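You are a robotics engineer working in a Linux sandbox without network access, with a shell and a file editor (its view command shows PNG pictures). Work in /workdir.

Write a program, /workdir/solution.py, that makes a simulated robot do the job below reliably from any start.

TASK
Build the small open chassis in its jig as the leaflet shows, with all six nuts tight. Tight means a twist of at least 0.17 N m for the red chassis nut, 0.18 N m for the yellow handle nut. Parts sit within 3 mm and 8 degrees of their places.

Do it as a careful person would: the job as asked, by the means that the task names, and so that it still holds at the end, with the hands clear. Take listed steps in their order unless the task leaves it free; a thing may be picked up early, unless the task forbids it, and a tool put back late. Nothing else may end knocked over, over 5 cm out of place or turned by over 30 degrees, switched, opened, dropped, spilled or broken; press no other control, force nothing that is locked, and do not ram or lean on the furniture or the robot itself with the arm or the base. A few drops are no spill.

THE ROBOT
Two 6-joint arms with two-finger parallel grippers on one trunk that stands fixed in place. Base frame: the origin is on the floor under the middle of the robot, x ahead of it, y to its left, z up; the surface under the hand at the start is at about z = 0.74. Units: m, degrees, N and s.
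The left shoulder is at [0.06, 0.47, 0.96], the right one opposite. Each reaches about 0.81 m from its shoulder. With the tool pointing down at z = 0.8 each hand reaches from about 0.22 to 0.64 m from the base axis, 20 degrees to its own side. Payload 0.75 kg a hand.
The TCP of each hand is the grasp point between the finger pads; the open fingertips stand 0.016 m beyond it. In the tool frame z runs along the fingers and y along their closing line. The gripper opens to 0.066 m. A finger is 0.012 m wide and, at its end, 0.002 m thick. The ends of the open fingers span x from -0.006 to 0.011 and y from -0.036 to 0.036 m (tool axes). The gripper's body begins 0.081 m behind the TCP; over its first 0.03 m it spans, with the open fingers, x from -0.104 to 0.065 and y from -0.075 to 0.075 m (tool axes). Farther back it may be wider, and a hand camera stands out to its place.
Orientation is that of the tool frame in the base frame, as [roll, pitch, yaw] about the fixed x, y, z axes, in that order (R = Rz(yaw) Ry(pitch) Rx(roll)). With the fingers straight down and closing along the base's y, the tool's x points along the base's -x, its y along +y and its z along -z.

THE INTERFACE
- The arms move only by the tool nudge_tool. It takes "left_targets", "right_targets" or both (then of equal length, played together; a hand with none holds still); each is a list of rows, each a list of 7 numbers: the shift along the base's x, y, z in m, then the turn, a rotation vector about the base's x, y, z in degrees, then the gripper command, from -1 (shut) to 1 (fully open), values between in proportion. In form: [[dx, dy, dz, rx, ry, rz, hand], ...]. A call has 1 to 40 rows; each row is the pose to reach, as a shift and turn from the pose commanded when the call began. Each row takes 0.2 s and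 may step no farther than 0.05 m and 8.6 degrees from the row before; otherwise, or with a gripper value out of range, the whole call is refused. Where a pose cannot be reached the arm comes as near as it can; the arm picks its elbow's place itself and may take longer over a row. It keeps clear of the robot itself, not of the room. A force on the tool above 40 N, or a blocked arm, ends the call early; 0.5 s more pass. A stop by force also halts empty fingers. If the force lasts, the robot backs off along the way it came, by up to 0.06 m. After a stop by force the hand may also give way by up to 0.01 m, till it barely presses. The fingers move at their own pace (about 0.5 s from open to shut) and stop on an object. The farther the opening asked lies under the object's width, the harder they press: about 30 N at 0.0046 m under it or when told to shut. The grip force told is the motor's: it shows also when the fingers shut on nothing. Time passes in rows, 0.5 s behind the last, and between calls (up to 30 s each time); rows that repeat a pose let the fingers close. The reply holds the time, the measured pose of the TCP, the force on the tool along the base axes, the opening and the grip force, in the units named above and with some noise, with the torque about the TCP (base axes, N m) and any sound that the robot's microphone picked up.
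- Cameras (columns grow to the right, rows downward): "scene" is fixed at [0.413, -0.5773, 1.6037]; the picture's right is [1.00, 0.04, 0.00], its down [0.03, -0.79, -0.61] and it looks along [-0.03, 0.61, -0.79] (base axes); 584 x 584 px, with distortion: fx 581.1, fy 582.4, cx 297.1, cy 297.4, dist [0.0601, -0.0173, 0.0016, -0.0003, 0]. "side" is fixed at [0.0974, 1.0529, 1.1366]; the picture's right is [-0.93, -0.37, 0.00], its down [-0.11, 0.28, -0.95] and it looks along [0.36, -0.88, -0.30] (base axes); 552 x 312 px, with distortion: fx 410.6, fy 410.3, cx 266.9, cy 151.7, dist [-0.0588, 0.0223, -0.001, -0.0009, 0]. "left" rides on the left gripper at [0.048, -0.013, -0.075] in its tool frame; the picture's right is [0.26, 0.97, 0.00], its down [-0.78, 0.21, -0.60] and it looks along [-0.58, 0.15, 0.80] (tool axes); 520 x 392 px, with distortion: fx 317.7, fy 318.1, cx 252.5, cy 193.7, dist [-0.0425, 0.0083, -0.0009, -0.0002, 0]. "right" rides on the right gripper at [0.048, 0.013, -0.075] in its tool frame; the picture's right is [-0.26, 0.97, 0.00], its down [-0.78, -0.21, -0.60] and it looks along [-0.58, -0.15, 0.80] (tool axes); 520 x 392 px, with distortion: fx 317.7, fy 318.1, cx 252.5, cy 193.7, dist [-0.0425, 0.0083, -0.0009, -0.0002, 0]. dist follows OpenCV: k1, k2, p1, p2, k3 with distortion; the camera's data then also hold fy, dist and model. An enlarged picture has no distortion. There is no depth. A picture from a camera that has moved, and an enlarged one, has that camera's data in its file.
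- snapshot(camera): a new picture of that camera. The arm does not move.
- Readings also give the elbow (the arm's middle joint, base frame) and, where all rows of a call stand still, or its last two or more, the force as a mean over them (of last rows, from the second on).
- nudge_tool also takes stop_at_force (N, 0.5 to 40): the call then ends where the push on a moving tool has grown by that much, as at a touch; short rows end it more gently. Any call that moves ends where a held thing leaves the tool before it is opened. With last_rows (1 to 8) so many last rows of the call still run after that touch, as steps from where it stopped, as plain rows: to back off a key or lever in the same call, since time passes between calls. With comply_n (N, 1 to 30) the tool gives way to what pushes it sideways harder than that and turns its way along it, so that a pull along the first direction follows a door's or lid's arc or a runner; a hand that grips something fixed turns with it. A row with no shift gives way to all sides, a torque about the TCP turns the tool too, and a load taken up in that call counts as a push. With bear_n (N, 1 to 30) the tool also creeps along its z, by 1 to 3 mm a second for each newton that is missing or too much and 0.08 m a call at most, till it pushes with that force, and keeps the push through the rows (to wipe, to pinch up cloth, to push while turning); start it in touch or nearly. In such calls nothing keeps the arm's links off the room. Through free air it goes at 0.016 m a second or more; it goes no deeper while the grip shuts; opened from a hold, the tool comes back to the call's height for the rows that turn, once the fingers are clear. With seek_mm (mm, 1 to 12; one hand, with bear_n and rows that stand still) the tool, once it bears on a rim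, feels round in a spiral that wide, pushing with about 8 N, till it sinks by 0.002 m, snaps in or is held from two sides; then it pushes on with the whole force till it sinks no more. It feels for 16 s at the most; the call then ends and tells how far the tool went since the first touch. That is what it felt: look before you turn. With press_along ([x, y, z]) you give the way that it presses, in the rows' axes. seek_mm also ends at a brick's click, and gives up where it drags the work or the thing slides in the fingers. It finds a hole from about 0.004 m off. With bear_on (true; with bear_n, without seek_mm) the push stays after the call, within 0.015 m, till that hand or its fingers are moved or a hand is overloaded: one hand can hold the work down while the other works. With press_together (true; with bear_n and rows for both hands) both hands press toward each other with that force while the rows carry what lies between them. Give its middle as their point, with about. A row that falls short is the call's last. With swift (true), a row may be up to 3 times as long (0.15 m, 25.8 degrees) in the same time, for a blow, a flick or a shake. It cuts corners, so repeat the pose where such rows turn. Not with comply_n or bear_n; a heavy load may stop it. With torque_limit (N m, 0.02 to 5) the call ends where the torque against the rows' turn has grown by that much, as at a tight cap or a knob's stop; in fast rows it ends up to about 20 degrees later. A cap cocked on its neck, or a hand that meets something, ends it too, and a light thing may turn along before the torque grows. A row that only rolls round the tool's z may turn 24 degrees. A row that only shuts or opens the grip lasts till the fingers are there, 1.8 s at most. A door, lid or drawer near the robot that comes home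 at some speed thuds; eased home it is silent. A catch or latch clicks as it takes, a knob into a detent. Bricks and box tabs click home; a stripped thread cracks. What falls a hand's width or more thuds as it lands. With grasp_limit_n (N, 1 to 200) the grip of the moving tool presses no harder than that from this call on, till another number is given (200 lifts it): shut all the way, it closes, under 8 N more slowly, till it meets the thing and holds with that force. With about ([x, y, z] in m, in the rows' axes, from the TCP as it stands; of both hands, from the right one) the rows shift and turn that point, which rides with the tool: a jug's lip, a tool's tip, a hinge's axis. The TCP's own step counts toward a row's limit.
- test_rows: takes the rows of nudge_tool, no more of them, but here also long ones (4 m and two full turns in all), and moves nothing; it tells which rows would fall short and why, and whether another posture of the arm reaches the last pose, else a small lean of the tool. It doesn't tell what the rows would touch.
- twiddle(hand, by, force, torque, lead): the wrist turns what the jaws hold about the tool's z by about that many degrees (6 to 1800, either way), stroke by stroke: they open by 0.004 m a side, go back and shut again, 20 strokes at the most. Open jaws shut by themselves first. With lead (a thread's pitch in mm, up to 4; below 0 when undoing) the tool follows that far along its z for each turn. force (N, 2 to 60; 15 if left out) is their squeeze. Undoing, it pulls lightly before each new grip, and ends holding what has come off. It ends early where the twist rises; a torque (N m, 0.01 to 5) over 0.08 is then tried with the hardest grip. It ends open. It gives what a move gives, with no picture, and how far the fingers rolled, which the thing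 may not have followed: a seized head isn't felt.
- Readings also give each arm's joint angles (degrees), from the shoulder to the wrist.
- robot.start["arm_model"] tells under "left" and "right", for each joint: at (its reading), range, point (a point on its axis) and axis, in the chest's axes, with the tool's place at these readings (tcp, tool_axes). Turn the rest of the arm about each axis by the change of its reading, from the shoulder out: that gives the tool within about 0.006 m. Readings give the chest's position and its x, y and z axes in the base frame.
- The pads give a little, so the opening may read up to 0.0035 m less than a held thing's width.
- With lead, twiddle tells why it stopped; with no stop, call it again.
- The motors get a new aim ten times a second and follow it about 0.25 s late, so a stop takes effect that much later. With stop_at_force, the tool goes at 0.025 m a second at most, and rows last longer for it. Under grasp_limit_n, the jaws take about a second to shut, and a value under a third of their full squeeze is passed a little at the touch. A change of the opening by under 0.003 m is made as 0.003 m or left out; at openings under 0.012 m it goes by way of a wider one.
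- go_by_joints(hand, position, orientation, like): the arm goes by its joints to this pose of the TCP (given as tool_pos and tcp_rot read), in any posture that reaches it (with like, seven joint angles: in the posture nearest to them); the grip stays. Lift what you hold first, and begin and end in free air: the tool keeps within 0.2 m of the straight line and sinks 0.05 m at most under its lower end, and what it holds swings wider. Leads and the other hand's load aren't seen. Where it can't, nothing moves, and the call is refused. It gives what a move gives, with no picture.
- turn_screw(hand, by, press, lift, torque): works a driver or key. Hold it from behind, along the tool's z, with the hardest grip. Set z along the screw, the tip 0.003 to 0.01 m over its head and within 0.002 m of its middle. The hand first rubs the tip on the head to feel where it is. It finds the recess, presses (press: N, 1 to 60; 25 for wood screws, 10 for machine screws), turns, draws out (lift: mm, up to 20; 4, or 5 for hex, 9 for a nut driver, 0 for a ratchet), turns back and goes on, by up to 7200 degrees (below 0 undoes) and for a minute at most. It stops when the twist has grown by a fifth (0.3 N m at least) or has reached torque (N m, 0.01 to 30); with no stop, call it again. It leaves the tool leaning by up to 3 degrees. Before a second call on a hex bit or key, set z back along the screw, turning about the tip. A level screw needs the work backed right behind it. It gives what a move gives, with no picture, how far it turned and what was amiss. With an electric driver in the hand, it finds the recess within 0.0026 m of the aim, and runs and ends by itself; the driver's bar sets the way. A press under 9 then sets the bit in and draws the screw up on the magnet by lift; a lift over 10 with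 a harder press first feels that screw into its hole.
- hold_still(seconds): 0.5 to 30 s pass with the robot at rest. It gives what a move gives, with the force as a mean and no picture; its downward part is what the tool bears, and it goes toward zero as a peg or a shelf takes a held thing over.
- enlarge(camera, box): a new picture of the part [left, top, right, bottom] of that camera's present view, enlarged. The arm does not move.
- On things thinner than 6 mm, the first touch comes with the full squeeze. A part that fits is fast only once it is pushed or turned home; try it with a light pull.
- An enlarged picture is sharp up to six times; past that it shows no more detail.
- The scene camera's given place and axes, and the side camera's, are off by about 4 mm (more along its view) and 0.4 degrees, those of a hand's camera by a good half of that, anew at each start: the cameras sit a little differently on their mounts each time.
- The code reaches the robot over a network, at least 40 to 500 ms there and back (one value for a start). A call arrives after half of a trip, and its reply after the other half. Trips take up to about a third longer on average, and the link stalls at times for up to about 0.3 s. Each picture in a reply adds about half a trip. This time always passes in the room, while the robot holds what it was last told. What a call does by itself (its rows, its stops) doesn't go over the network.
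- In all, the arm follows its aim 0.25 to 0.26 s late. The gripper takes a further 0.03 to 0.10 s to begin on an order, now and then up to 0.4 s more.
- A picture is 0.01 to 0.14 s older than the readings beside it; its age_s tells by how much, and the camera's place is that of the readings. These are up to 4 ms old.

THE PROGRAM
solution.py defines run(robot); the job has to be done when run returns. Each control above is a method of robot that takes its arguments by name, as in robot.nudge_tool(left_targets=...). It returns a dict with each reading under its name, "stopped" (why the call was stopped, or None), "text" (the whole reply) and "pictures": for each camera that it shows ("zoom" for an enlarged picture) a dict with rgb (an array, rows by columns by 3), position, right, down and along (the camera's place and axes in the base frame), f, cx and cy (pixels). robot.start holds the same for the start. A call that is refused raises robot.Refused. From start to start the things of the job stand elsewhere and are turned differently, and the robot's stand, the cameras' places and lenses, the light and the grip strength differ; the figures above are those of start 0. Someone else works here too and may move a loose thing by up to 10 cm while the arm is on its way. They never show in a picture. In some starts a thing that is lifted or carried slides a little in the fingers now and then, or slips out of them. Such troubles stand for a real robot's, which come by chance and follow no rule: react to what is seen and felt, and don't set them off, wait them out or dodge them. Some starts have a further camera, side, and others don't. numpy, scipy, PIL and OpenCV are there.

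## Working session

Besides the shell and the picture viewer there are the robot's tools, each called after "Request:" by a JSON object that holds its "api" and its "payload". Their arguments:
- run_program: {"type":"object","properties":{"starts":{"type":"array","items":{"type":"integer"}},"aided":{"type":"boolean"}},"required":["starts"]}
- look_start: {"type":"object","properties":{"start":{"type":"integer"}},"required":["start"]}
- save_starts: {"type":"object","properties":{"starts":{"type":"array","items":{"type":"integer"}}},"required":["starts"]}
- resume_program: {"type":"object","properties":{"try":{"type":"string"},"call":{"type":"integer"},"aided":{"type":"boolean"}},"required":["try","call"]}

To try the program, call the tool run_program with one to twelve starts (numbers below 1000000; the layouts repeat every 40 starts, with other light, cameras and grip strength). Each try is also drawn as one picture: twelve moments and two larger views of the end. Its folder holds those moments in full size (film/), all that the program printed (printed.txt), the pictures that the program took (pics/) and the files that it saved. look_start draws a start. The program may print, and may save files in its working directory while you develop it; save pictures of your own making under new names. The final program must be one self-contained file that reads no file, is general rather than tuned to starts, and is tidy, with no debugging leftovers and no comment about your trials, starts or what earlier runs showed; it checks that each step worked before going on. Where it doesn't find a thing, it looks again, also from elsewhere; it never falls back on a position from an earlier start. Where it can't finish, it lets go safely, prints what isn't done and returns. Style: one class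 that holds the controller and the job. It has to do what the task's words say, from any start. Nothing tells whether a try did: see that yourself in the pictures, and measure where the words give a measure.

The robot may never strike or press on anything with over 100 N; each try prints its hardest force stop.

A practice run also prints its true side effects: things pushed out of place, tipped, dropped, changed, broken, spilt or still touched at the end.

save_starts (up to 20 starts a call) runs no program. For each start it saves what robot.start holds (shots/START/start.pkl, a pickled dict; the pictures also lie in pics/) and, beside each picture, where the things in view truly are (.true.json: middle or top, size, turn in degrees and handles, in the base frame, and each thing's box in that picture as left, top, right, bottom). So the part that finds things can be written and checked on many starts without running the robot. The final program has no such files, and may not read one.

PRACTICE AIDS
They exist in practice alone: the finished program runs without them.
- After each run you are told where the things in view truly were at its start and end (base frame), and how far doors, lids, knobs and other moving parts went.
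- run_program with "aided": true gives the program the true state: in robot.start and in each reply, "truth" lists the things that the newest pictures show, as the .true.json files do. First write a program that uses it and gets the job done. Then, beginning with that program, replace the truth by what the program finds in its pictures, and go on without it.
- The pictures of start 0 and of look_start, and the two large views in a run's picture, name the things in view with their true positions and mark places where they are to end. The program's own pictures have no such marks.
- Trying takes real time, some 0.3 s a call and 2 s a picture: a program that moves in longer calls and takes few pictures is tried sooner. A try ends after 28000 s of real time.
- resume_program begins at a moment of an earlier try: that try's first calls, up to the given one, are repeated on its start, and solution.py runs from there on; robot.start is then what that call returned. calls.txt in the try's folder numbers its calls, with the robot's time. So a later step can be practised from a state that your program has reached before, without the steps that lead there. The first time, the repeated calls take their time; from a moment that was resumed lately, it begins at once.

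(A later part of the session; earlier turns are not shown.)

View /tmp/a.png

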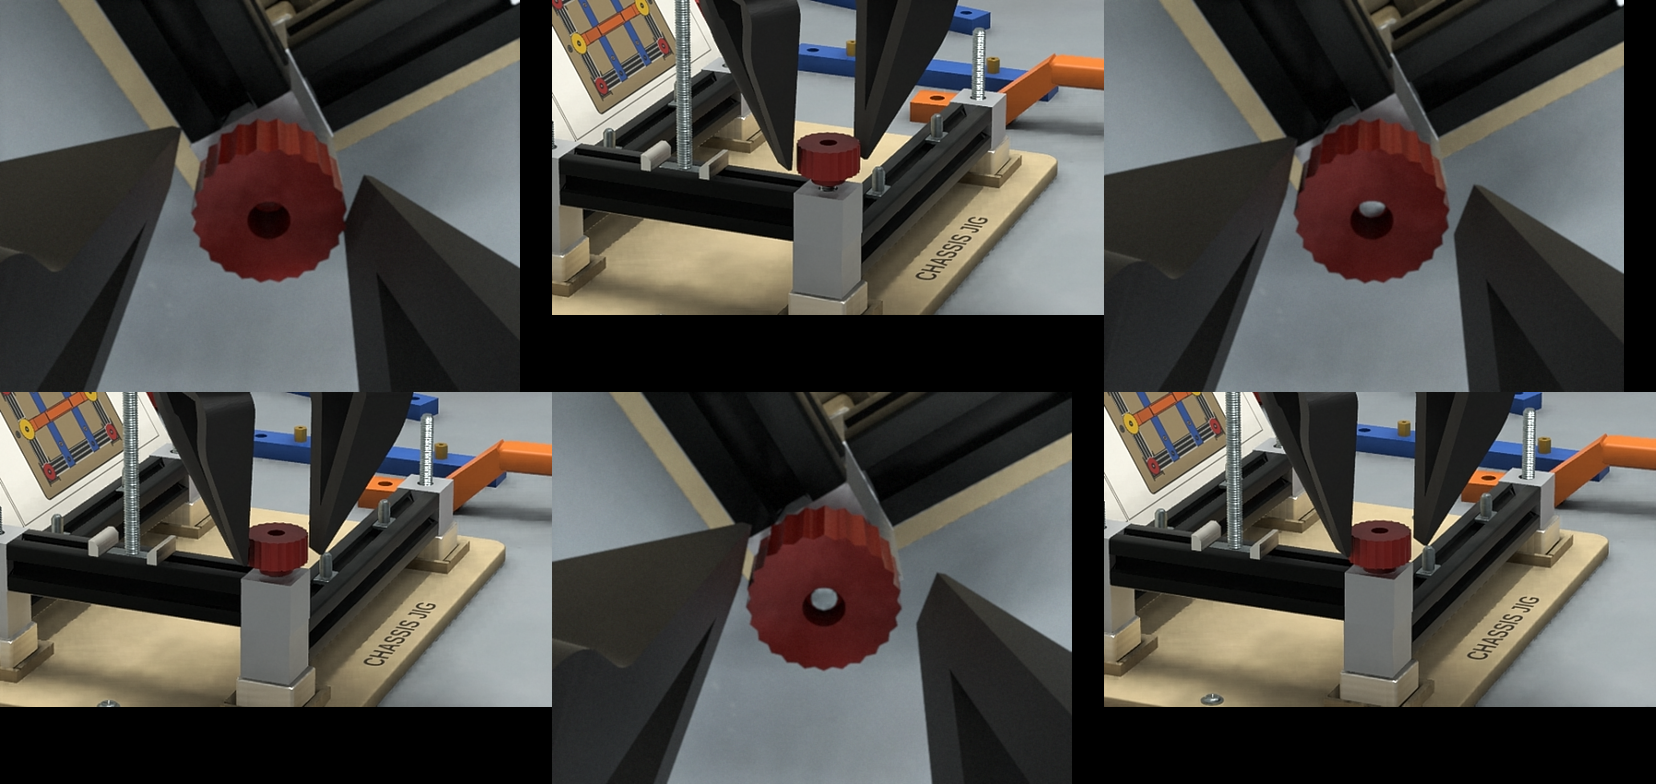

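View /workdir/runs/018_start0/film.png

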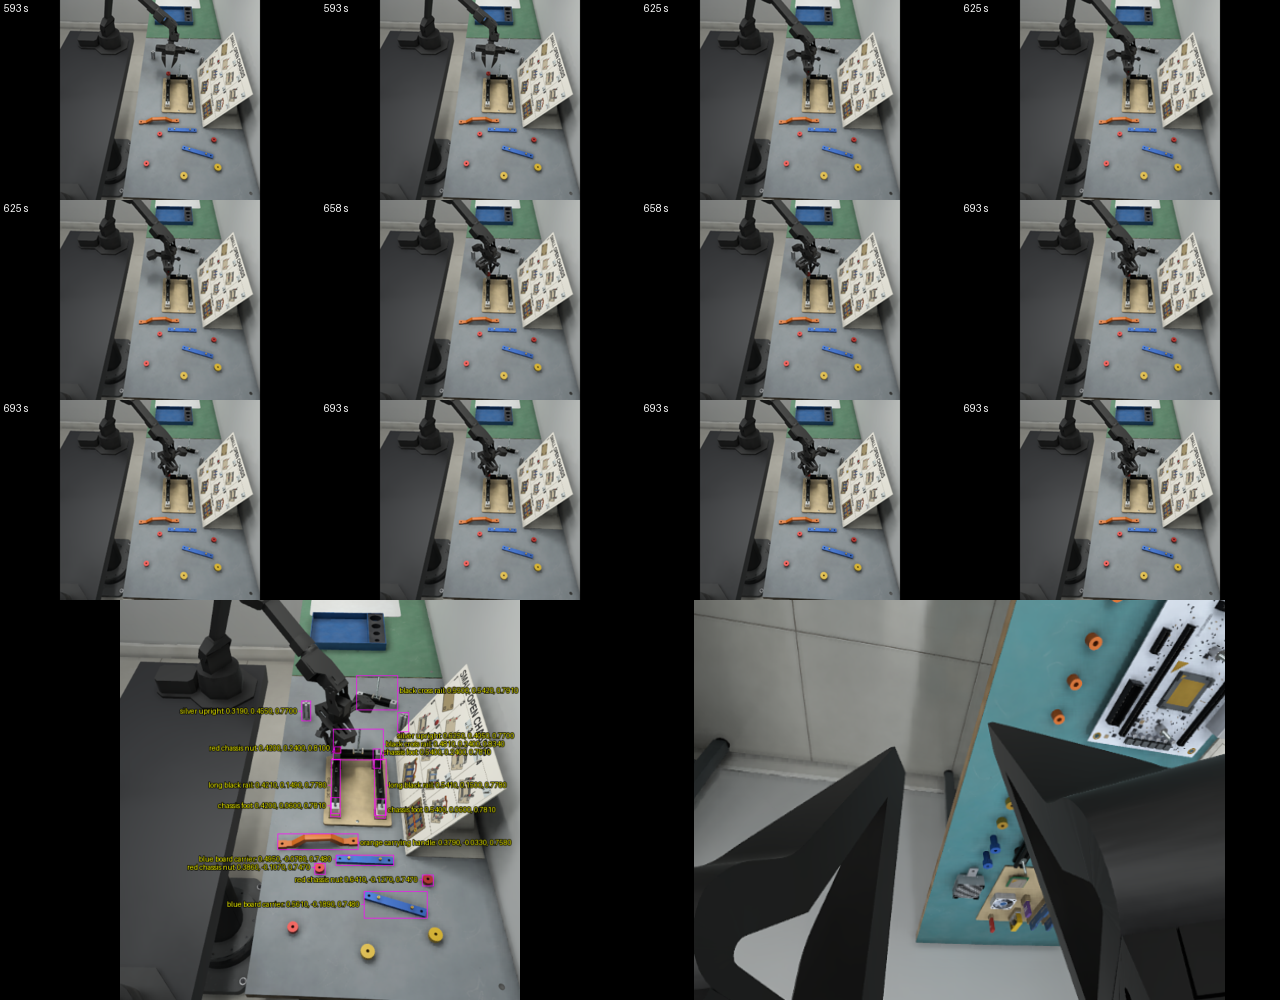

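```bash
cd /workdir && ls && wc -l src/*.py *.py && cat src/a_geom.py src/b_shapes.py
```

```text
__pycache__
a1.py
build.py
cal1.py
cal2.py
cal3.py
cal_008_start0.pkl
cal_008_start2.pkl
dev.py
devtools.py
dimfit.py
dimparts.py
dims.py
dimshapes.py
dimviews.pkl
exp1.py
exp2.py
exp3.py
exp4.py
exp5.py
exp6.py
exp7.py
expbase.py
fing.py
jigs.pkl
joined.py
kin0.py
lag1.py
lag2.py
lag3.py
lag4.py
lag5.py
lag6.py
o1.py
p1.py
pics
rect.py
runs
shots
solution.py
src
start0
util.py
v1.py
v2.py
v3.py
    86 src/a_geom.py
   133 src/b_shapes.py
   152 src/c_parts.py
   253 src/d_vision.py
   186 src/e_arm.py
   199 src/f1_motion.py
    91 src/f2_seeing.py
   118 src/f3_planning.py
   141 src/f4_handling.py
    29 src/f5_nuts.py
    10 a1.py
     7 build.py
    24 cal1.py
    36 cal2.py
    35 cal3.py
     5 dev.py
    24 devtools.py
    49 dimfit.py
    72 dimparts.py
    18 dims.py
   110 dimshapes.py
    35 exp1.py
    26 exp2.py
    17 exp3.py
    19 exp4.py
     4 exp5.py
    13 exp6.py
    23 exp7.py
    86 expbase.py
    58 fing.py
  1175 joined.py
    67 kin0.py
    23 lag1.py
    21 lag2.py
    11 lag3.py
    12 lag4.py
     7 lag5.py
     9 lag6.py
    10 o1.py
    24 p1.py
    18 rect.py
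  1527 solution.py
    37 util.py
     6 v1.py
    16 v2.py
    15 v3.py
  5037 total
"""Builds the small open chassis in its jig with two soft arms that are guided by their cameras."""
import functools
import itertools
from types import SimpleNamespace as Record

import cv2
import numpy as np
from scipy.spatial.transform import Rotation

MM = 1e-3
DEG = np.pi / 180
EX, EY, EZ = np.eye(3)
HANDS = ("left", "right")


# ---------------------------------------------------------------- poses

def rot_x(a):
    c, s = np.cos(a), np.sin(a)
    return np.array([[1, 0, 0], [0, c, -s], [0, s, c]])


def rot_y(a):
    c, s = np.cos(a), np.sin(a)
    return np.array([[c, 0, s], [0, 1, 0], [-s, 0, c]])


def rot_z(a):
    c, s = np.cos(a), np.sin(a)
    return np.array([[c, -s, 0], [s, c, 0], [0, 0, 1]])


def pose(position=(0, 0, 0), rotation=None):
    result = np.eye(4)
    result[:3, 3] = position
    if rotation is not None:
        result[:3, :3] = rotation
    return result


def inverse(a):
    return pose(-a[:3, :3].T @ a[:3, 3], a[:3, :3].T)


def apply(a, points):
    return np.asarray(points) @ a[:3, :3].T + a[:3, 3]


def difference(a, b):
    """Shift and rotation vector, in world axes, that lead from pose b to pose a."""
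    return np.r_[a[:3, 3] - b[:3, 3], Rotation.from_matrix(a[:3, :3] @ b[:3, :3].T).as_rotvec()]


def moved(a, step):
    """Pose a after a shift and a turn about its own origin, both in world axes."""
    return pose(a[:3, 3] + step[:3], cv2.Rodrigues(np.asarray(step[3:], float))[0] @ a[:3, :3])


def raised(a, height):
    return pose(a[:3, 3] + EZ * height, a[:3, :3])


def between(a, b, share):
    return moved(a, difference(b, a) * share)


def yaw_of(a):
    return np.arctan2(a[1, 0], a[0, 0])


def tilt_of(a):
    return np.arccos(np.clip(a[2, 2], -1, 1))


def wrap(angle, period=2 * np.pi):
    return (angle + period / 2) % period - period / 2


def unit(v):
    return v / np.maximum(np.linalg.norm(v, axis=-1, keepdims=True), 1e-12)


def norm(v):
    return np.linalg.norm(v, axis=-1)


# ---------------------------------------------------------------- shapes (drawn in mm)
# A shape has edge samples, which are looked for in pictures, and convex solids, which hide and collide.

ANY, BLACK, RED, YELLOW, BLUE, ORANGE, WOOD, DARKER = range(8)
SIDES = 10


def new_shape():
    return Record(edges=[], solids=[])


def add_edge(shape, a, b, face1, face2, paint=ANY, radius=0.0, weight=1.0, spacing=1.0):
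    """A straight edge between two faces; with a radius, a to b is the axis of its rounding.
    With one normal for both faces it is a mark on a face, darker on the left of a to b."""
    a, b = np.asarray(a, float), np.asarray(b, float)
    count = max(1, int(round(norm(b - a) / spacing)))
    for share in (np.arange(count) + 0.5) / count:
        shape.edges.append(np.r_[a + share * (b - a), unit(b - a), face1, face2, radius, 0, paint, weight])


def add_solid(shape, outline, low, high, frame=np.eye(4)):
    """A convex prism over a counter-clockwise outline."""
    outline = np.asarray(outline, float)
    run = unit(np.roll(outline, -1, 0) - outline)
    normals = np.vstack([np.c_[run[:, 1], -run[:, 0], np.zeros(len(run))], EZ, -EZ])
    offsets = np.r_[(normals[:-2, :2] * outline).sum(1), high, -low]
    normals = normals @ frame[:3, :3].T
    planes = np.c_[normals, (offsets + normals @ frame[:3, 3]) * MM]
    corners = apply(frame, [[*p, z] for p in outline for z in (low, high)]) * MM
    shape.solids.append((planes[np.arange(SIDES) % len(planes)], corners))


def rectangle(x0, x1, y0, y1):
    return np.array([[x0, y0], [x1, y0], [x1, y1], [x0, y1]], float)


def ring(x, y, radius, count, phase=0.0):
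    angles = np.arange(count) * 2 * np.pi / count + phase
    return np.c_[x + radius * np.cos(angles), y + radius * np.sin(angles)]


def add_prism(shape, outline, low, high, paint=ANY, frame=np.eye(4), solid=True, skip=(), rim=(1, 1), uprights=1.0):
    """The edges of a sharp prism; rim weighs its lower and upper outline, skip names sides without edges."""
    outline, turn = np.asarray(outline, float), frame[:3, :3]
    run = unit(np.roll(outline, -1, 0) - outline)
    normals = np.c_[run[:, 1], -run[:, 0], np.zeros(len(run))] @ turn.T
    for i, (p, q) in enumerate(zip(outline, np.roll(outline, -1, 0))):
        for z, up, weight in ((low, -1, rim[0]), (high, 1, rim[1])):
            if weight and i not in skip:
                add_edge(shape, *apply(frame, [[*p, z], [*q, z]]), normals[i], up * turn[:, 2], paint, weight=weight)
        if uprights and i not in skip and (i - 1) % len(outline) not in skip:
            add_edge(shape, *apply(frame, [[*p, low], [*p, high]]), normals[i - 1], normals[i], paint, weight=uprights)
    if solid:
        add_solid(shape, outline, low, high, frame)


def add_mark(shape, outline, z, up=1, weight=1.0, paint=DARKER):
    """The rim of a dark hole in a level face."""
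    outline = outline[::up]
    for p, q in zip(outline, np.roll(outline, -1, 0)):
        add_edge(shape, [*p, z], [*q, z], EZ * up, EZ * up, paint, weight=weight)


def add_hole(shape, x, radius, low, high):
    for z, up in ((low, -1), (high, 1)):
        add_mark(shape, ring(x, 0, radius * 1.0086, 24), z, up, weight=1.5)


def add_flanks(shape, x, radius, low, high, paint=ANY, weight=1.0):
    """The two outlines of an upright cylinder."""
    for z in np.linspace(low + 0.5, high - 0.5, int(high - low)):
        for side in (-1, 1):
            shape.edges.append(np.r_[x, 0, z, EZ, EX, EX, radius, side, paint, weight])
    add_solid(shape, ring(x, 0, radius, 8), low, high)


def add_stud(shape, x, radius, low, high, chamfer):
    add_flanks(shape, x, radius, low, high - chamfer)
    add_prism(shape, ring(x, 0, radius - chamfer, 12), high - chamfer, high, rim=(0, 1), uprights=0, solid=False)


def add_rounded_block(shape, half_x, half_y, low, high, corner, bevel, paint, foot=0.3):
    """A block with rounded upright corners and a rounded upper edge."""
    arcs = []
    for k, (sx, sy) in enumerate(((1, 1), (-1, 1), (-1, -1), (1, -1))):
        centre = np.array([sx * (half_x - corner), sy * (half_y - corner), 0])
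        arcs += [(centre, rot_z((k + t) * 90 * DEG)[:, 0]) for t in np.linspace(0, 1, 4)]
        add_edge(shape, centre + EZ * low, centre + EZ * (high - bevel), arcs[-4][1], arcs[-1][1], paint, corner, 0.7)
    for (c1, n1), (c2, n2) in zip(arcs, arcs[1:] + arcs[:1]):
        inner, top = corner - bevel, EZ * (high - bevel)
        add_edge(shape, c1 + n1 * inner + top, c2 + n2 * inner + top, unit(n1 + n2), EZ, paint, bevel)
        add_edge(shape, c1 + n1 * corner + EZ * low, c2 + n2 * corner + EZ * low, unit(n1 + n2), -EZ, paint, weight=foot)
    cut = 0.6 * corner
    outline = [[half_x, half_y - cut], [half_x - cut, half_y], [cut - half_x, half_y], [-half_x, half_y - cut]]
    add_solid(shape, np.vstack([outline, np.negative(outline)]), low, high - 0.3 * bevel)


def add_wedge(shape, near, far, edges=True):
    """A black taper between two level rectangles, each given as x0, x1, y0, y1, z."""
    a, b = (np.c_[rectangle(*end[:4]), [end[4]] * 4] for end in (near, far))
    sides = unit(np.cross(np.roll(a, -1, 0) - a, b - a))
    sides *= np.sign(((a - (a + b).mean(0) / 2) * sides).sum(1))[:, None]
    up = EZ * np.sign(near[4] - far[4])
    for i in range(4 * edges):
        add_edge(shape, a[i], b[i], sides[i - 1], sides[i], BLACK, spacing=0.5)
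        add_edge(shape, a[i], a[(i + 1) % 4], sides[i], up, BLACK, spacing=0.25)
    planes = np.c_[np.vstack([sides, up, -up]), np.r_[(sides * a).sum(1), up @ a[0], -up @ b[0]] * MM]
    shape.solids.append((planes[np.arange(SIDES) % 6], np.stack([a, b], 1).reshape(-1, 3) * MM))


def edge_cloud(hulls, spacing):
    """Points along the edges of prisms whose corners are listed in pairs, one from each end."""
    points = []
    for hull in hulls:
        for a, b in zip(np.vstack([hull[::2], hull]), np.vstack([hull[1::2], np.roll(hull, 2, 0)])):
            points.append(np.linspace(a, b, int(norm(b - a) / spacing) + 2))
    points = np.vstack(points)
    return points[np.unique((points / MM / 1.5).round(), axis=0, return_index=True)[1]]


def finish(shape, spacing=4 * MM):
    """Packs a drawn shape into arrays in metres."""
    rows = np.array(shape.edges).reshape(-1, 16)
    corners = np.vstack([c for _, c in shape.solids])
    middles = np.array([c.mean(0) for _, c in shape.solids])
    return Record(point=rows[:, :3] * MM, tangent=rows[:, 3:6], face1=rows[:, 6:9], face2=rows[:, 9:12],
                  radius=rows[:, 12] * MM, side=rows[:, 13], paint=rows[:, 14].astype(int), weight=rows[:, 15],
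                  planes=np.array([p for p, _ in shape.solids]), middles=middles,
                  cloud=edge_cloud([c for _, c in shape.solids], spacing),
                  reaches=np.array([norm(c - m).max() for (_, c), m in zip(shape.solids, middles)]),
                  low=corners.min(0), high=corners.max(0))
```

```bash
cd /workdir && cat src/c_parts.py src/d_vision.py
```

```text
# ---------------------------------------------------------------- the kit (mm; a part's origin is under its middle)

JIG_TOP, FOOT_TOP, STUD_TOP, RAIL, POST_TOP, UPRIGHT, COLLAR = 7.4, 14.3, 67.0, 20.0, 102.8, 60.0, 4.0


def draw_jig():
    shape = new_shape()
    add_rounded_block(shape, 90, 125, 0, JIG_TOP, 8, 1, WOOD)
    for x, y in itertools.product((-60, 60), (-90, 90)):
        add_prism(shape, rectangle(x - 16.4, x + 16.4, y - 16.4, y + 16.4), JIG_TOP, JIG_TOP + 5, solid=False,
                  rim=(0.5, 0.7), uprights=0.5)
        add_solid(shape, rectangle(x - 16.4, x + 16.4, y - 16.4, y + 16.4), 0, JIG_TOP + 4.4)
    for y in (-114, 114):
        add_mark(shape, ring(0, y, 4.5, 24), JIG_TOP + 0.5, paint=ANY)
    return finish(shape)


def draw_foot():
    shape = new_shape()
    add_rounded_block(shape, 12, 12, 2.8, FOOT_TOP, 2, 1.3, ANY, foot=1.0)
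    add_rounded_block(shape, 12, 12, 0, 2.8, 2, 0.01, BLACK)
    add_stud(shape, 0, 2.97, FOOT_TOP, STUD_TOP, 0.9)
    return finish(shape)


def draw_rail(half):
    shape = new_shape()
    add_prism(shape, rectangle(20 - half, half - 20, -10, 10), 0, RAIL, BLACK, skip=(1, 3), rim=(0.3, 0.7))
    for k in (-1, 1):
        add_prism(shape, rectangle(*sorted((k * (half - 20), k * half)), -10, 10), 0, RAIL, rim=(0.5, 1))
        add_hole(shape, k * (half - 10), 3.3, 0, RAIL)
    return shape


def draw_long_rail():
    shape = draw_rail(100)
    for x in (-35, 35):
        add_stud(shape, x, 2.35, RAIL, 29.7, 0.8)
    return finish(shape)


def draw_cross_rail():
    shape = draw_rail(70)
    add_stud(shape, 0, 2.4, RAIL, POST_TOP, 0.8)
    for k in (-1, 1):
        add_prism(shape, rectangle(*sorted((k * 10.3, k * 13)), -9.4, 9.4), RAIL, 26.5, rim=(0.3, 0.3), uprights=0.3)
    return finish(shape)


def draw_upright():
    shape = new_shape()
    turns = [rot_z(k * 90 * DEG) for k in range(4)]
    quarter = np.array([[10, -9], [10, -3.5], [2.8, -1], [2.8, 1], [10, 3.5], [10, 9]])
    add_prism(shape, np.vstack([quarter @ turn[:2, :2].T for turn in turns]), 0, UPRIGHT, solid=False, rim=(0.3, 1.5),
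              uprights=0.3)
    for turn in turns:
        add_solid(shape, [[1, 2.8], [2.8, 1], [10, 3.5], [10, 9], [9, 10], [3.5, 10]], 0, UPRIGHT, pose(rotation=turn))
    add_solid(shape, rectangle(-4, 4, -4, 4), 0, UPRIGHT)
    bore = np.array([[2.87, -1.43], [2.87, 1.43]])
    add_mark(shape, np.vstack([bore @ turn[:2, :2].T for turn in turns]), UPRIGHT, weight=1.5)
    return finish(shape)


def draw_carrier():
    shape = new_shape()
    add_prism(shape, rectangle(-70, 70, -9, 9), 0, 9, BLUE, rim=(0.7, 1))
    for k in (-1, 1):
        add_hole(shape, k * 60, 3.1, 0, 9)
        add_prism(shape, ring(k * 38, 0, 3.5, 6), 9, 16, rim=(0.5, 0.5), uprights=0.5)
    return finish(shape)


def draw_handle():
    shape = new_shape()
    for k in (-1, 1):
        add_prism(shape, rectangle(*sorted((k * 79, k * 101)), -10, 10), 0, 10, ORANGE, skip=(2 + k,), rim=(0.7, 1))
        add_hole(shape, k * 90, 3.45, 0, 10)
        add_prism(shape, rectangle(*sorted((k * 64, k * 79)), -8, 8), 0, 10, ORANGE, skip=(1, 3), rim=(0.7, 0.7))
        slope = pose([k * 48.3, 0, 17.6], rot_y(k * np.arctan2(25.2, 31.9)))
        add_prism(shape, rectangle(-20.3, 20.3, -8, 8), -5, 5, ORANGE, slope, skip=(1, 3), rim=(0.1, 0.1))
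    add_prism(shape, rectangle(-32.4, 32.4, -8, 8), 25.2, 35.2, ORANGE, skip=(1, 3), rim=(0.3, 0.3))
    return finish(shape)


def draw_nut(radius, height, paint):
    shape = new_shape()
    add_prism(shape, ring(0, 0, radius, 48), COLLAR, height, paint, solid=False, rim=(0.7, 1), uprights=0)
    add_flanks(shape, 0, radius + 0.3, COLLAR, height, paint, 0.5)
    add_flanks(shape, 0, 5, 0, COLLAR, paint, 0.3)
    add_hole(shape, 0, 3.3, 0, height)
    return finish(shape)


def draw_leaflet():
    shape = new_shape()
    add_prism(shape, rectangle(0, 302, -212, 212), -3, 0, frame=pose(rotation=rot_y(-60 * DEG)), rim=(0, 1), uprights=0)
    add_solid(shape, [[2, 0], [190, 0], [153, 260]], -212, 212, pose(rotation=rot_x(90 * DEG)))
    return finish(shape, 8 * MM)


def draw_bench():
    """The table and the wall behind it, round the jig that is screwed to it."""
    shape = new_shape()
    add_solid(shape, rectangle(-232, 312, -1200, 1200), -100, 0)
    add_solid(shape, rectangle(305, 500, -1200, 1200), -100, 1000)
    return finish(shape, 1.0)


SHAPES = dict(leaflet=draw_leaflet(), bench=draw_bench(),
              jig=draw_jig(), foot=draw_foot(), long=draw_long_rail(), cross=draw_cross_rail(), upright=draw_upright(),
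              carrier=draw_carrier(), handle=draw_handle(), red=draw_nut(11.6, 15, RED), yellow=draw_nut(14.5, 15.8, YELLOW))


def new_body(kind, where):
    return Record(kind=kind, shape=SHAPES[kind], pose=where, place=None)


def new_hold(width, tip, spots=(0,), yaws=(0,), cost=0.0):
    """A way to hold a part: over a width, with the fingertips at the height tip, at one of the spots along it."""
    return Record(width=width * MM, tip=tip * MM, spots=np.array(spots) * MM, yaws=np.array(yaws) * DEG, cost=cost)


def new_kind(turns, holds, holes, pegs, seat, meet, places, yaw=0):
    """turns: in how many ways it looks the same. Its holes meet what they go over at the height meet and end at
    seat; its pegs take later parts; its places are in the jig's frame."""
    return Record(turns=turns, holds=holds, holes=np.outer(holes, EX) * MM, pegs=np.outer(pegs, EX) * MM,
                  depth=(meet - seat) * MM, places=[pose(np.array([x, y, seat]) * MM, rot_z(yaw * DEG)) for x, y in places])


CORNERS = [(60, 90), (60, -90), (-60, 90), (-60, -90)]
ENDS = [(0, 90), (0, -90)]
FOOT_SEAT = 8.25
LONG_SEAT = FOOT_SEAT + FOOT_TOP
CROSS_SEAT, STUD_TIP, POST_TIP = LONG_SEAT + RAIL, FOOT_SEAT + STUD_TOP, LONG_SEAT + RAIL + POST_TOP
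HANDLE_SEAT = CROSS_SEAT + RAIL + UPRIGHT
KINDS = dict(
    foot=new_kind(4, [new_hold(24, 7.5), new_hold(6, 25, yaws=range(0, 90, 15), cost=1.0)], [0], [0],
                  FOOT_SEAT, JIG_TOP + 4, CORNERS),
    long=new_kind(2, [new_hold(20, 6, range(-90, 91, 15))], [-90, 90], [-35, 35], LONG_SEAT, STUD_TIP, [(60, 0), (-60, 0)], 90),
    cross=new_kind(2, [new_hold(20, 6, range(-60, 61, 10))], [-60, 60], [0], CROSS_SEAT, STUD_TIP, ENDS),
    red=new_kind(24, [new_hold(24, 6)], [0], [], CROSS_SEAT + RAIL, STUD_TIP, CORNERS),
    carrier=new_kind(2, [new_hold(18, 2.5, range(-60, 61, 10))], [-60, 60], [], CROSS_SEAT, LONG_SEAT + 29.7, [(0, 35), (0, -35)]),
    upright=new_kind(4, [new_hold(20, 44)], [0], [], CROSS_SEAT + RAIL, POST_TIP, ENDS),
    handle=new_kind(2, [new_hold(16, 24, range(-24, 25, 8))], [-90, 90], [], HANDLE_SEAT, POST_TIP, [(0, 0)], 90),
    yellow=new_kind(24, [new_hold(30, 6)], [0], [], HANDLE_SEAT + 10, POST_TIP, ENDS))


def like_turns(name):
    """The turns about its upright axis that leave a part looking the same."""
    return np.array([pose(rotation=rot_z(2 * np.pi * k / KINDS[name].turns)) for k in range(KINDS[name].turns)])


# ---------------------------------------------------------------- looking at edges
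# A view is a picture with a pinhole lens; its eye holds the camera's pose (x right, y down, z ahead).

def project(view, points):
    local = apply(inverse(view.eye.pose), points)
    depth = np.maximum(local[..., 2], 1e-3)
    return local[..., :2] / depth[..., None] * view.f + view.centre, depth


def in_picture(view, pixels, border=0):
    size = np.array(view.rgb.shape[1::-1])
    return ((pixels >= border) & (pixels <= size - 1 - border)).all(-1)


def world_solids(bodies):
    """Planes, middles and sizes of the bodies' solids; a body's blur is how much larger it is taken to be."""
    planes, middles, reaches = [], [], []
    for body in bodies:
        normals = body.shape.planes[..., :3] @ body.pose[:3, :3].T
        grow = getattr(body, "blur", -0.3 * MM)
        planes.append(np.dstack([normals, body.shape.planes[..., 3] + normals @ body.pose[:3, 3] + grow]))
        middles.append(apply(body.pose, body.shape.middles))
        reaches.append(body.shape.reaches + 2 * max(grow, 0))
    return np.vstack(planes), np.vstack(middles), np.concatenate(reaches)


def hidden(points, origin, solids):
    """Which points a solid hides from the origin; one that holds the origin hides nothing."""
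    planes, middles, reaches = solids
    rays = points - origin
    length = norm(rays)
    ahead = unit(rays) @ (middles - origin).T
    near = (norm(middles - origin) ** 2 - ahead ** 2 < reaches ** 2) & (ahead > -reaches)
    ray, solid = np.nonzero(near & (ahead - reaches < length[:, None]))
    rate = np.einsum("nkj,nj->nk", planes[solid, :, :3], rays[ray])
    rate[np.abs(rate) < 1e-12] = 1e-12
    share = (planes[..., 3] - planes[..., :3] @ origin)[solid] / rate
    enter = np.where(rate < 0, share, 0).max(1)
    leave = np.where(rate > 0, share, 1).min(1)
    result = np.zeros(len(points), bool)
    result[ray[(enter > 0) & (enter < np.minimum(leave, 1))]] = True
    return result


def outline_points(shape, origin, pick):
    """Where the picked edge samples show from an origin in the shape's frame, and to which side their paint lies."""
    point, tangent, face1, face2 = shape.point[pick], shape.tangent[pick], shape.face1[pick], shape.face2[pick]
    radius, side = shape.radius[pick], shape.side[pick]
    sight = unit(origin - point)
    facing1, facing2 = (sight * face1).sum(1), (sight * face2).sum(1)
    across = unit(np.cross(tangent, sight))
    mark = (face1 * face2).sum(1) > 0.9999
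    middle = unit(face1 + face2)
    outward = across * np.where(side != 0, side, np.where(mark, 1, np.sign((across * middle).sum(1))))[:, None]
    crease = (np.minimum(facing1, facing2) > 0) & ~mark
    shown = (np.maximum(facing1, facing2) > np.where(mark, 0.15, 0.03)) | (side != 0)
    point = point + radius[:, None] * np.where(crease[:, None], middle, outward)
    weight = shape.weight[pick] * np.where(crease & (radius > 0.5 * MM), 0.15, 1.0)
    weight = weight * np.where(crease & (shape.paint[pick] == BLACK), 0.2, 1.0)
    return point, outward, shown, crease, weight


def visible_samples(view, body, solids, spacing=3.0):
    """The body's edge samples that the view should show, thinned to about one in so many pixels."""
    shape, origin = body.shape, view.eye.pose[:3, 3]
    scale = view.f * MM / max(norm(origin - body.pose[:3, 3]), 0.05)
    share = min(1.0, scale / spacing)
    pick = np.nonzero((np.arange(len(shape.point)) * 0.618034) % 1 < share)[0]
    local, outward, shown, crease, weight = outline_points(shape, apply(inverse(body.pose), origin), pick)
    world = apply(body.pose, local)
    pixels, depth = project(view, world)
    keep = np.nonzero(shown & (depth > 0.02) & in_picture(view, pixels, 4))[0]
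    if solids is not None and len(keep):
        keep = keep[~hidden(world[keep], origin, solids)]
    ahead = project(view, world[keep] + 0.1 * MM * shape.tangent[pick[keep]] @ body.pose[:3, :3].T)[0]
    aside = project(view, world[keep] + 0.1 * MM * outward[keep] @ body.pose[:3, :3].T)[0]
    run = unit(ahead - pixels[keep])
    normal = np.c_[run[:, 1], -run[:, 0]]
    normal *= np.where(((aside - pixels[keep]) * normal).sum(1) < 0, -1, 1)[:, None]
    return Record(view=view, body=body, pick=pick[keep], local=local[keep], pixels=pixels[keep], normal=normal,
                  paint=shape.paint[pick[keep]], crease=crease[keep], weight=weight[keep], scale=view.f / depth[keep])


def paint_match(paint, rgb):
    """How well colours (0 to 255, last axis) fit a paint, from 0 to 1."""
    r, g, b = np.moveaxis(rgb + 8.0, -1, 0)
    if paint == RED:
        value = np.minimum(r / g - 1.5, (b / g - 0.68) * 4)
    elif paint == YELLOW:
        value = np.minimum(g / b - 1.55, (g / r - 0.62) * 5)
    elif paint == BLUE:
        value = b / r - 1.45
    elif paint == ORANGE:
        value = np.minimum(np.minimum(r / g - 1.3, g / b - 1.05), (0.7 - g / r) * 5) * 1.5
    elif paint == WOOD:
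        value = np.minimum((r / b - 1.1) * 3, np.minimum((g / r - 0.72) * 5, 2.2 - r / b))
    elif paint == BLACK:
        value = (75 - np.maximum(np.maximum(r, g), b)) / 60
    else:
        return np.ones(rgb.shape[:-1], np.float32)
    return np.clip(value / 0.35, 0, 1)


def find_steps(samples, reach, count=4):
    """Searches across each sample for steps in colour; adds their offsets (pixels) and their merits."""
    half = int(np.ceil(reach)) + 3
    offsets = np.arange(-half, half + 1)
    spots = (samples.pixels[:, None] + offsets[:, None] * samples.normal[:, None]).astype(np.float32)
    run = samples.normal[:, None, ::-1].astype(np.float32) * np.float32([1.2, -1.2])
    colour = sum(cv2.remap(samples.view.smooth, spots + k * run, None, cv2.INTER_LINEAR, borderMode=cv2.BORDER_REPLICATE)
                 for k in (-1, 0, 1)) / 3
    slope = norm(colour[:, 2:] - colour[:, :-2])
    before, middle, after = slope[:, 1:-3], slope[:, 2:-2], slope[:, 3:-1]
    inner, outer = colour[:, 1:-5], colour[:, 5:-1]
    contrast = np.maximum(middle - samples.view.grain, 0) / (25 + colour[:, 3:-3].mean(-1))
    merit = contrast ** 2 / (contrast ** 2 + 0.1 ** 2) * (middle >= before) * (middle > after)
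    for paint in np.unique(samples.paint[samples.paint != ANY]):
        rows = samples.paint == paint
        inside, outside = inner[rows], outer[rows]
        if paint == DARKER:
            fit = inside.sum(-1) < outside.sum(-1)
        else:
            beyond = paint_match(paint, outside)
            if paint == BLACK:
                beyond = inside.sum(-1) > outside.sum(-1)
            fit = paint_match(paint, inside) * np.where(samples.crease[rows, None], beyond, 1 - 0.7 * beyond)
        merit[rows] *= 0.03 + 0.97 * fit
    place = offsets[3:-3] + np.clip(0.5 * (after - before) / np.maximum(2 * middle - before - after, 1e-6), -0.5, 0.5)
    best = np.argsort(-merit, axis=1)[:, :count]
    samples.offset = np.take_along_axis(place, best, 1)
    samples.merit = np.take_along_axis(merit, best, 1)


def match_steps(samples, spread):
    """Soft match of samples to their steps: misfit (pixels), trust in it, and the samples' world points."""
    world = apply(samples.body.pose, samples.local)
    slid = ((project(samples.view, world)[0] - samples.pixels) * samples.normal).sum(1)
    gaps = samples.offset - slid[:, None]
    odds = samples.merit * np.exp(-0.5 * (gaps / spread[:, None]) ** 2)
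    total = odds.sum(1)
    return (odds * gaps).sum(1) / (total + 1e-12), total / (total + 0.2), world


def fit_edges(views, bodies, priors, others=(), start=3 * MM, spacing=3.0):
    """Moves bodies and eyes till the bodies' edges lie on those in the views.

    priors: (thing, expected pose, its covariance) for each body or eye that may move; others only hide things.
    Leaves on each of these its covariance, and on each body the share and number of samples that were found."""
    slot = {id(thing): 6 * k for k, (thing, _, _) in enumerate(priors)}
    width, sets = start, []
    while True:
        last = width < 0.3 * MM
        solids = world_solids([*bodies, *others])
        sets = [visible_samples(v, b, solids, spacing if width < 1.5 * MM else 2 * spacing) for v in views for b in bodies]
        sets = [s for s in sets if len(s.pick)]
        for samples in sets:
            find_steps(samples, np.clip(2.5 * width * samples.scale.mean(), 3, 70))
        for shrink in (1.0, 0.85, 0.7, 0.6, 0.5):
            matrix, vector = np.zeros((6 * len(priors),) * 2), np.zeros(6 * len(priors))
            for thing, expected, covariance in priors:
                span = slice(slot[id(thing)], slot[id(thing)] + 6)
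                matrix[span, span] = np.linalg.inv(covariance)
                vector[span] = matrix[span, span] @ difference(expected, thing.pose)
            for samples in sets:
                spread = np.maximum(width * shrink * samples.scale, 0.8)
                samples.misfit, samples.trust, world = match_steps(samples, spread)
                eye = samples.view.eye
                tilt = (samples.normal * (samples.pixels - samples.view.centre)).sum(1) / samples.view.f
                push = (np.c_[samples.normal, -tilt] * samples.scale[:, None]) @ eye.pose[:3, :3].T
                free = [(thing, sign) for thing, sign in ((samples.body, 1), (eye, -1)) if id(thing) in slot]
                if not free:
                    continue
                rows = np.hstack([sign * np.c_[push, np.cross(world - thing.pose[:3, 3], push)] for thing, sign in free])
                index = np.concatenate([slot[id(thing)] + np.arange(6) for thing, _ in free])
                weight = samples.weight * samples.trust / (spread ** 2 + (0.25 * MM * samples.scale) ** 2)
                matrix[np.ix_(index, index)] += rows.T @ (rows * weight[:, None])
                vector[index] += rows.T @ (weight * samples.misfit)
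            step = np.linalg.solve(matrix, vector)
            for thing, _, _ in priors:
                thing.pose = moved(thing.pose, step[slot[id(thing)]:slot[id(thing)] + 6])
        if last:
            break
        width *= 0.5
    covariance = np.linalg.inv(matrix)
    for thing, _, _ in priors:
        span = slice(slot[id(thing)], slot[id(thing)] + 6)
        thing.covariance = covariance[span, span]
    for thing in [*bodies, *(v.eye for v in views)]:
        own = [s for s in sets if thing is s.body or thing is s.view.eye]
        thing.seen = sum((s.weight * s.trust).sum() for s in own)
        thing.match = thing.seen / (sum(s.weight.sum() for s in own) + 5)
    return sets


def make_view(picture, eye):
    rgb = np.ascontiguousarray(picture["rgb"][..., :3])
    smooth = cv2.GaussianBlur(rgb.astype(np.float32), (0, 0), 0.7)
    grain = 1.2 * np.median(norm(smooth[::4, 2::2] - smooth[::4, :-2:2]))
    return Record(rgb=rgb, smooth=smooth, grain=grain, eye=eye, f=picture["f"],
                  centre=np.array([picture["cx"], picture["cy"]]))


def camera_pose(picture):
    axes = np.array([picture["right"], picture["down"], picture["along"]], float).T
    return pose(picture["position"], Rotation.from_matrix(axes).as_matrix())


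def aim_roughly(view, body, span):
    """Turns the view's eye by the picture shift, up to span at the body, that lays most of its edges on edges."""
    samples = visible_samples(view, body, None, 4)
    if len(samples.pick) < 10:
        return
    reach = int(span * samples.scale.mean())
    slopes = cv2.Sobel(view.smooth, -1, 1, 0), cv2.Sobel(view.smooth, -1, 0, 1)
    sector = np.round(np.arctan2(samples.normal[:, 1], samples.normal[:, 0]) / np.pi * 8).astype(int) % 8
    votes = np.zeros((2 * reach + 1,) * 2, np.float32)
    for k in range(8):
        edges = np.pad(cv2.GaussianBlur(edge_strength(view.smooth, slopes, k * np.pi / 8), (0, 0), 2.0), reach)
        for (u, v), weight in zip(samples.pixels[sector == k].round().astype(int), samples.weight[sector == k]):
            votes += weight * edges[v:v + 2 * reach + 1, u:u + 2 * reach + 1]
    down, right = (np.array(np.unravel_index(votes.argmax(), votes.shape)) - reach) / view.f
    view.eye.pose = moved(view.eye.pose, np.r_[0, 0, 0, view.eye.pose[:3, :3] @ [down, -right, 0]])


def edge_strength(image, slopes, angle):
    """From 0 to 1, how clearly the image steps along the given direction."""
    c, s = np.float32(np.cos(angle)), np.float32(np.sin(angle))
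    along, across = norm(slopes[0] * c + slopes[1] * s), norm(slopes[1] * c - slopes[0] * s)
    contrast = np.maximum(along - across, 0) / (25 + image.mean(-1))
    return contrast / (contrast + 0.5)


def plan_view(view, height, xs, ys):
    """The view laid flat on a level plane; rows run along xs, columns along ys. Also tells which cells it holds."""
    points = np.stack(np.broadcast_arrays(xs[:, None], ys[None], height), -1)
    pixels, depth = project(view, points)
    image = cv2.remap(view.smooth, pixels.astype(np.float32), None, cv2.INTER_LINEAR, borderMode=cv2.BORDER_REPLICATE)
    return image, in_picture(view, pixels) & (depth > 0.02)


def box_corners(body):
    return apply(body.pose, list(itertools.product(*zip(body.shape.low, body.shape.high))))


def on_table(shift, turn, height=1e-5, tilt=1e-5):
    """The covariance of a pose that is free mainly in the table's plane."""
    return np.diag([shift, shift, height, tilt, tilt, turn]) ** 2


def in_space(shift, turn):
    return on_table(shift, turn, shift, turn)
```

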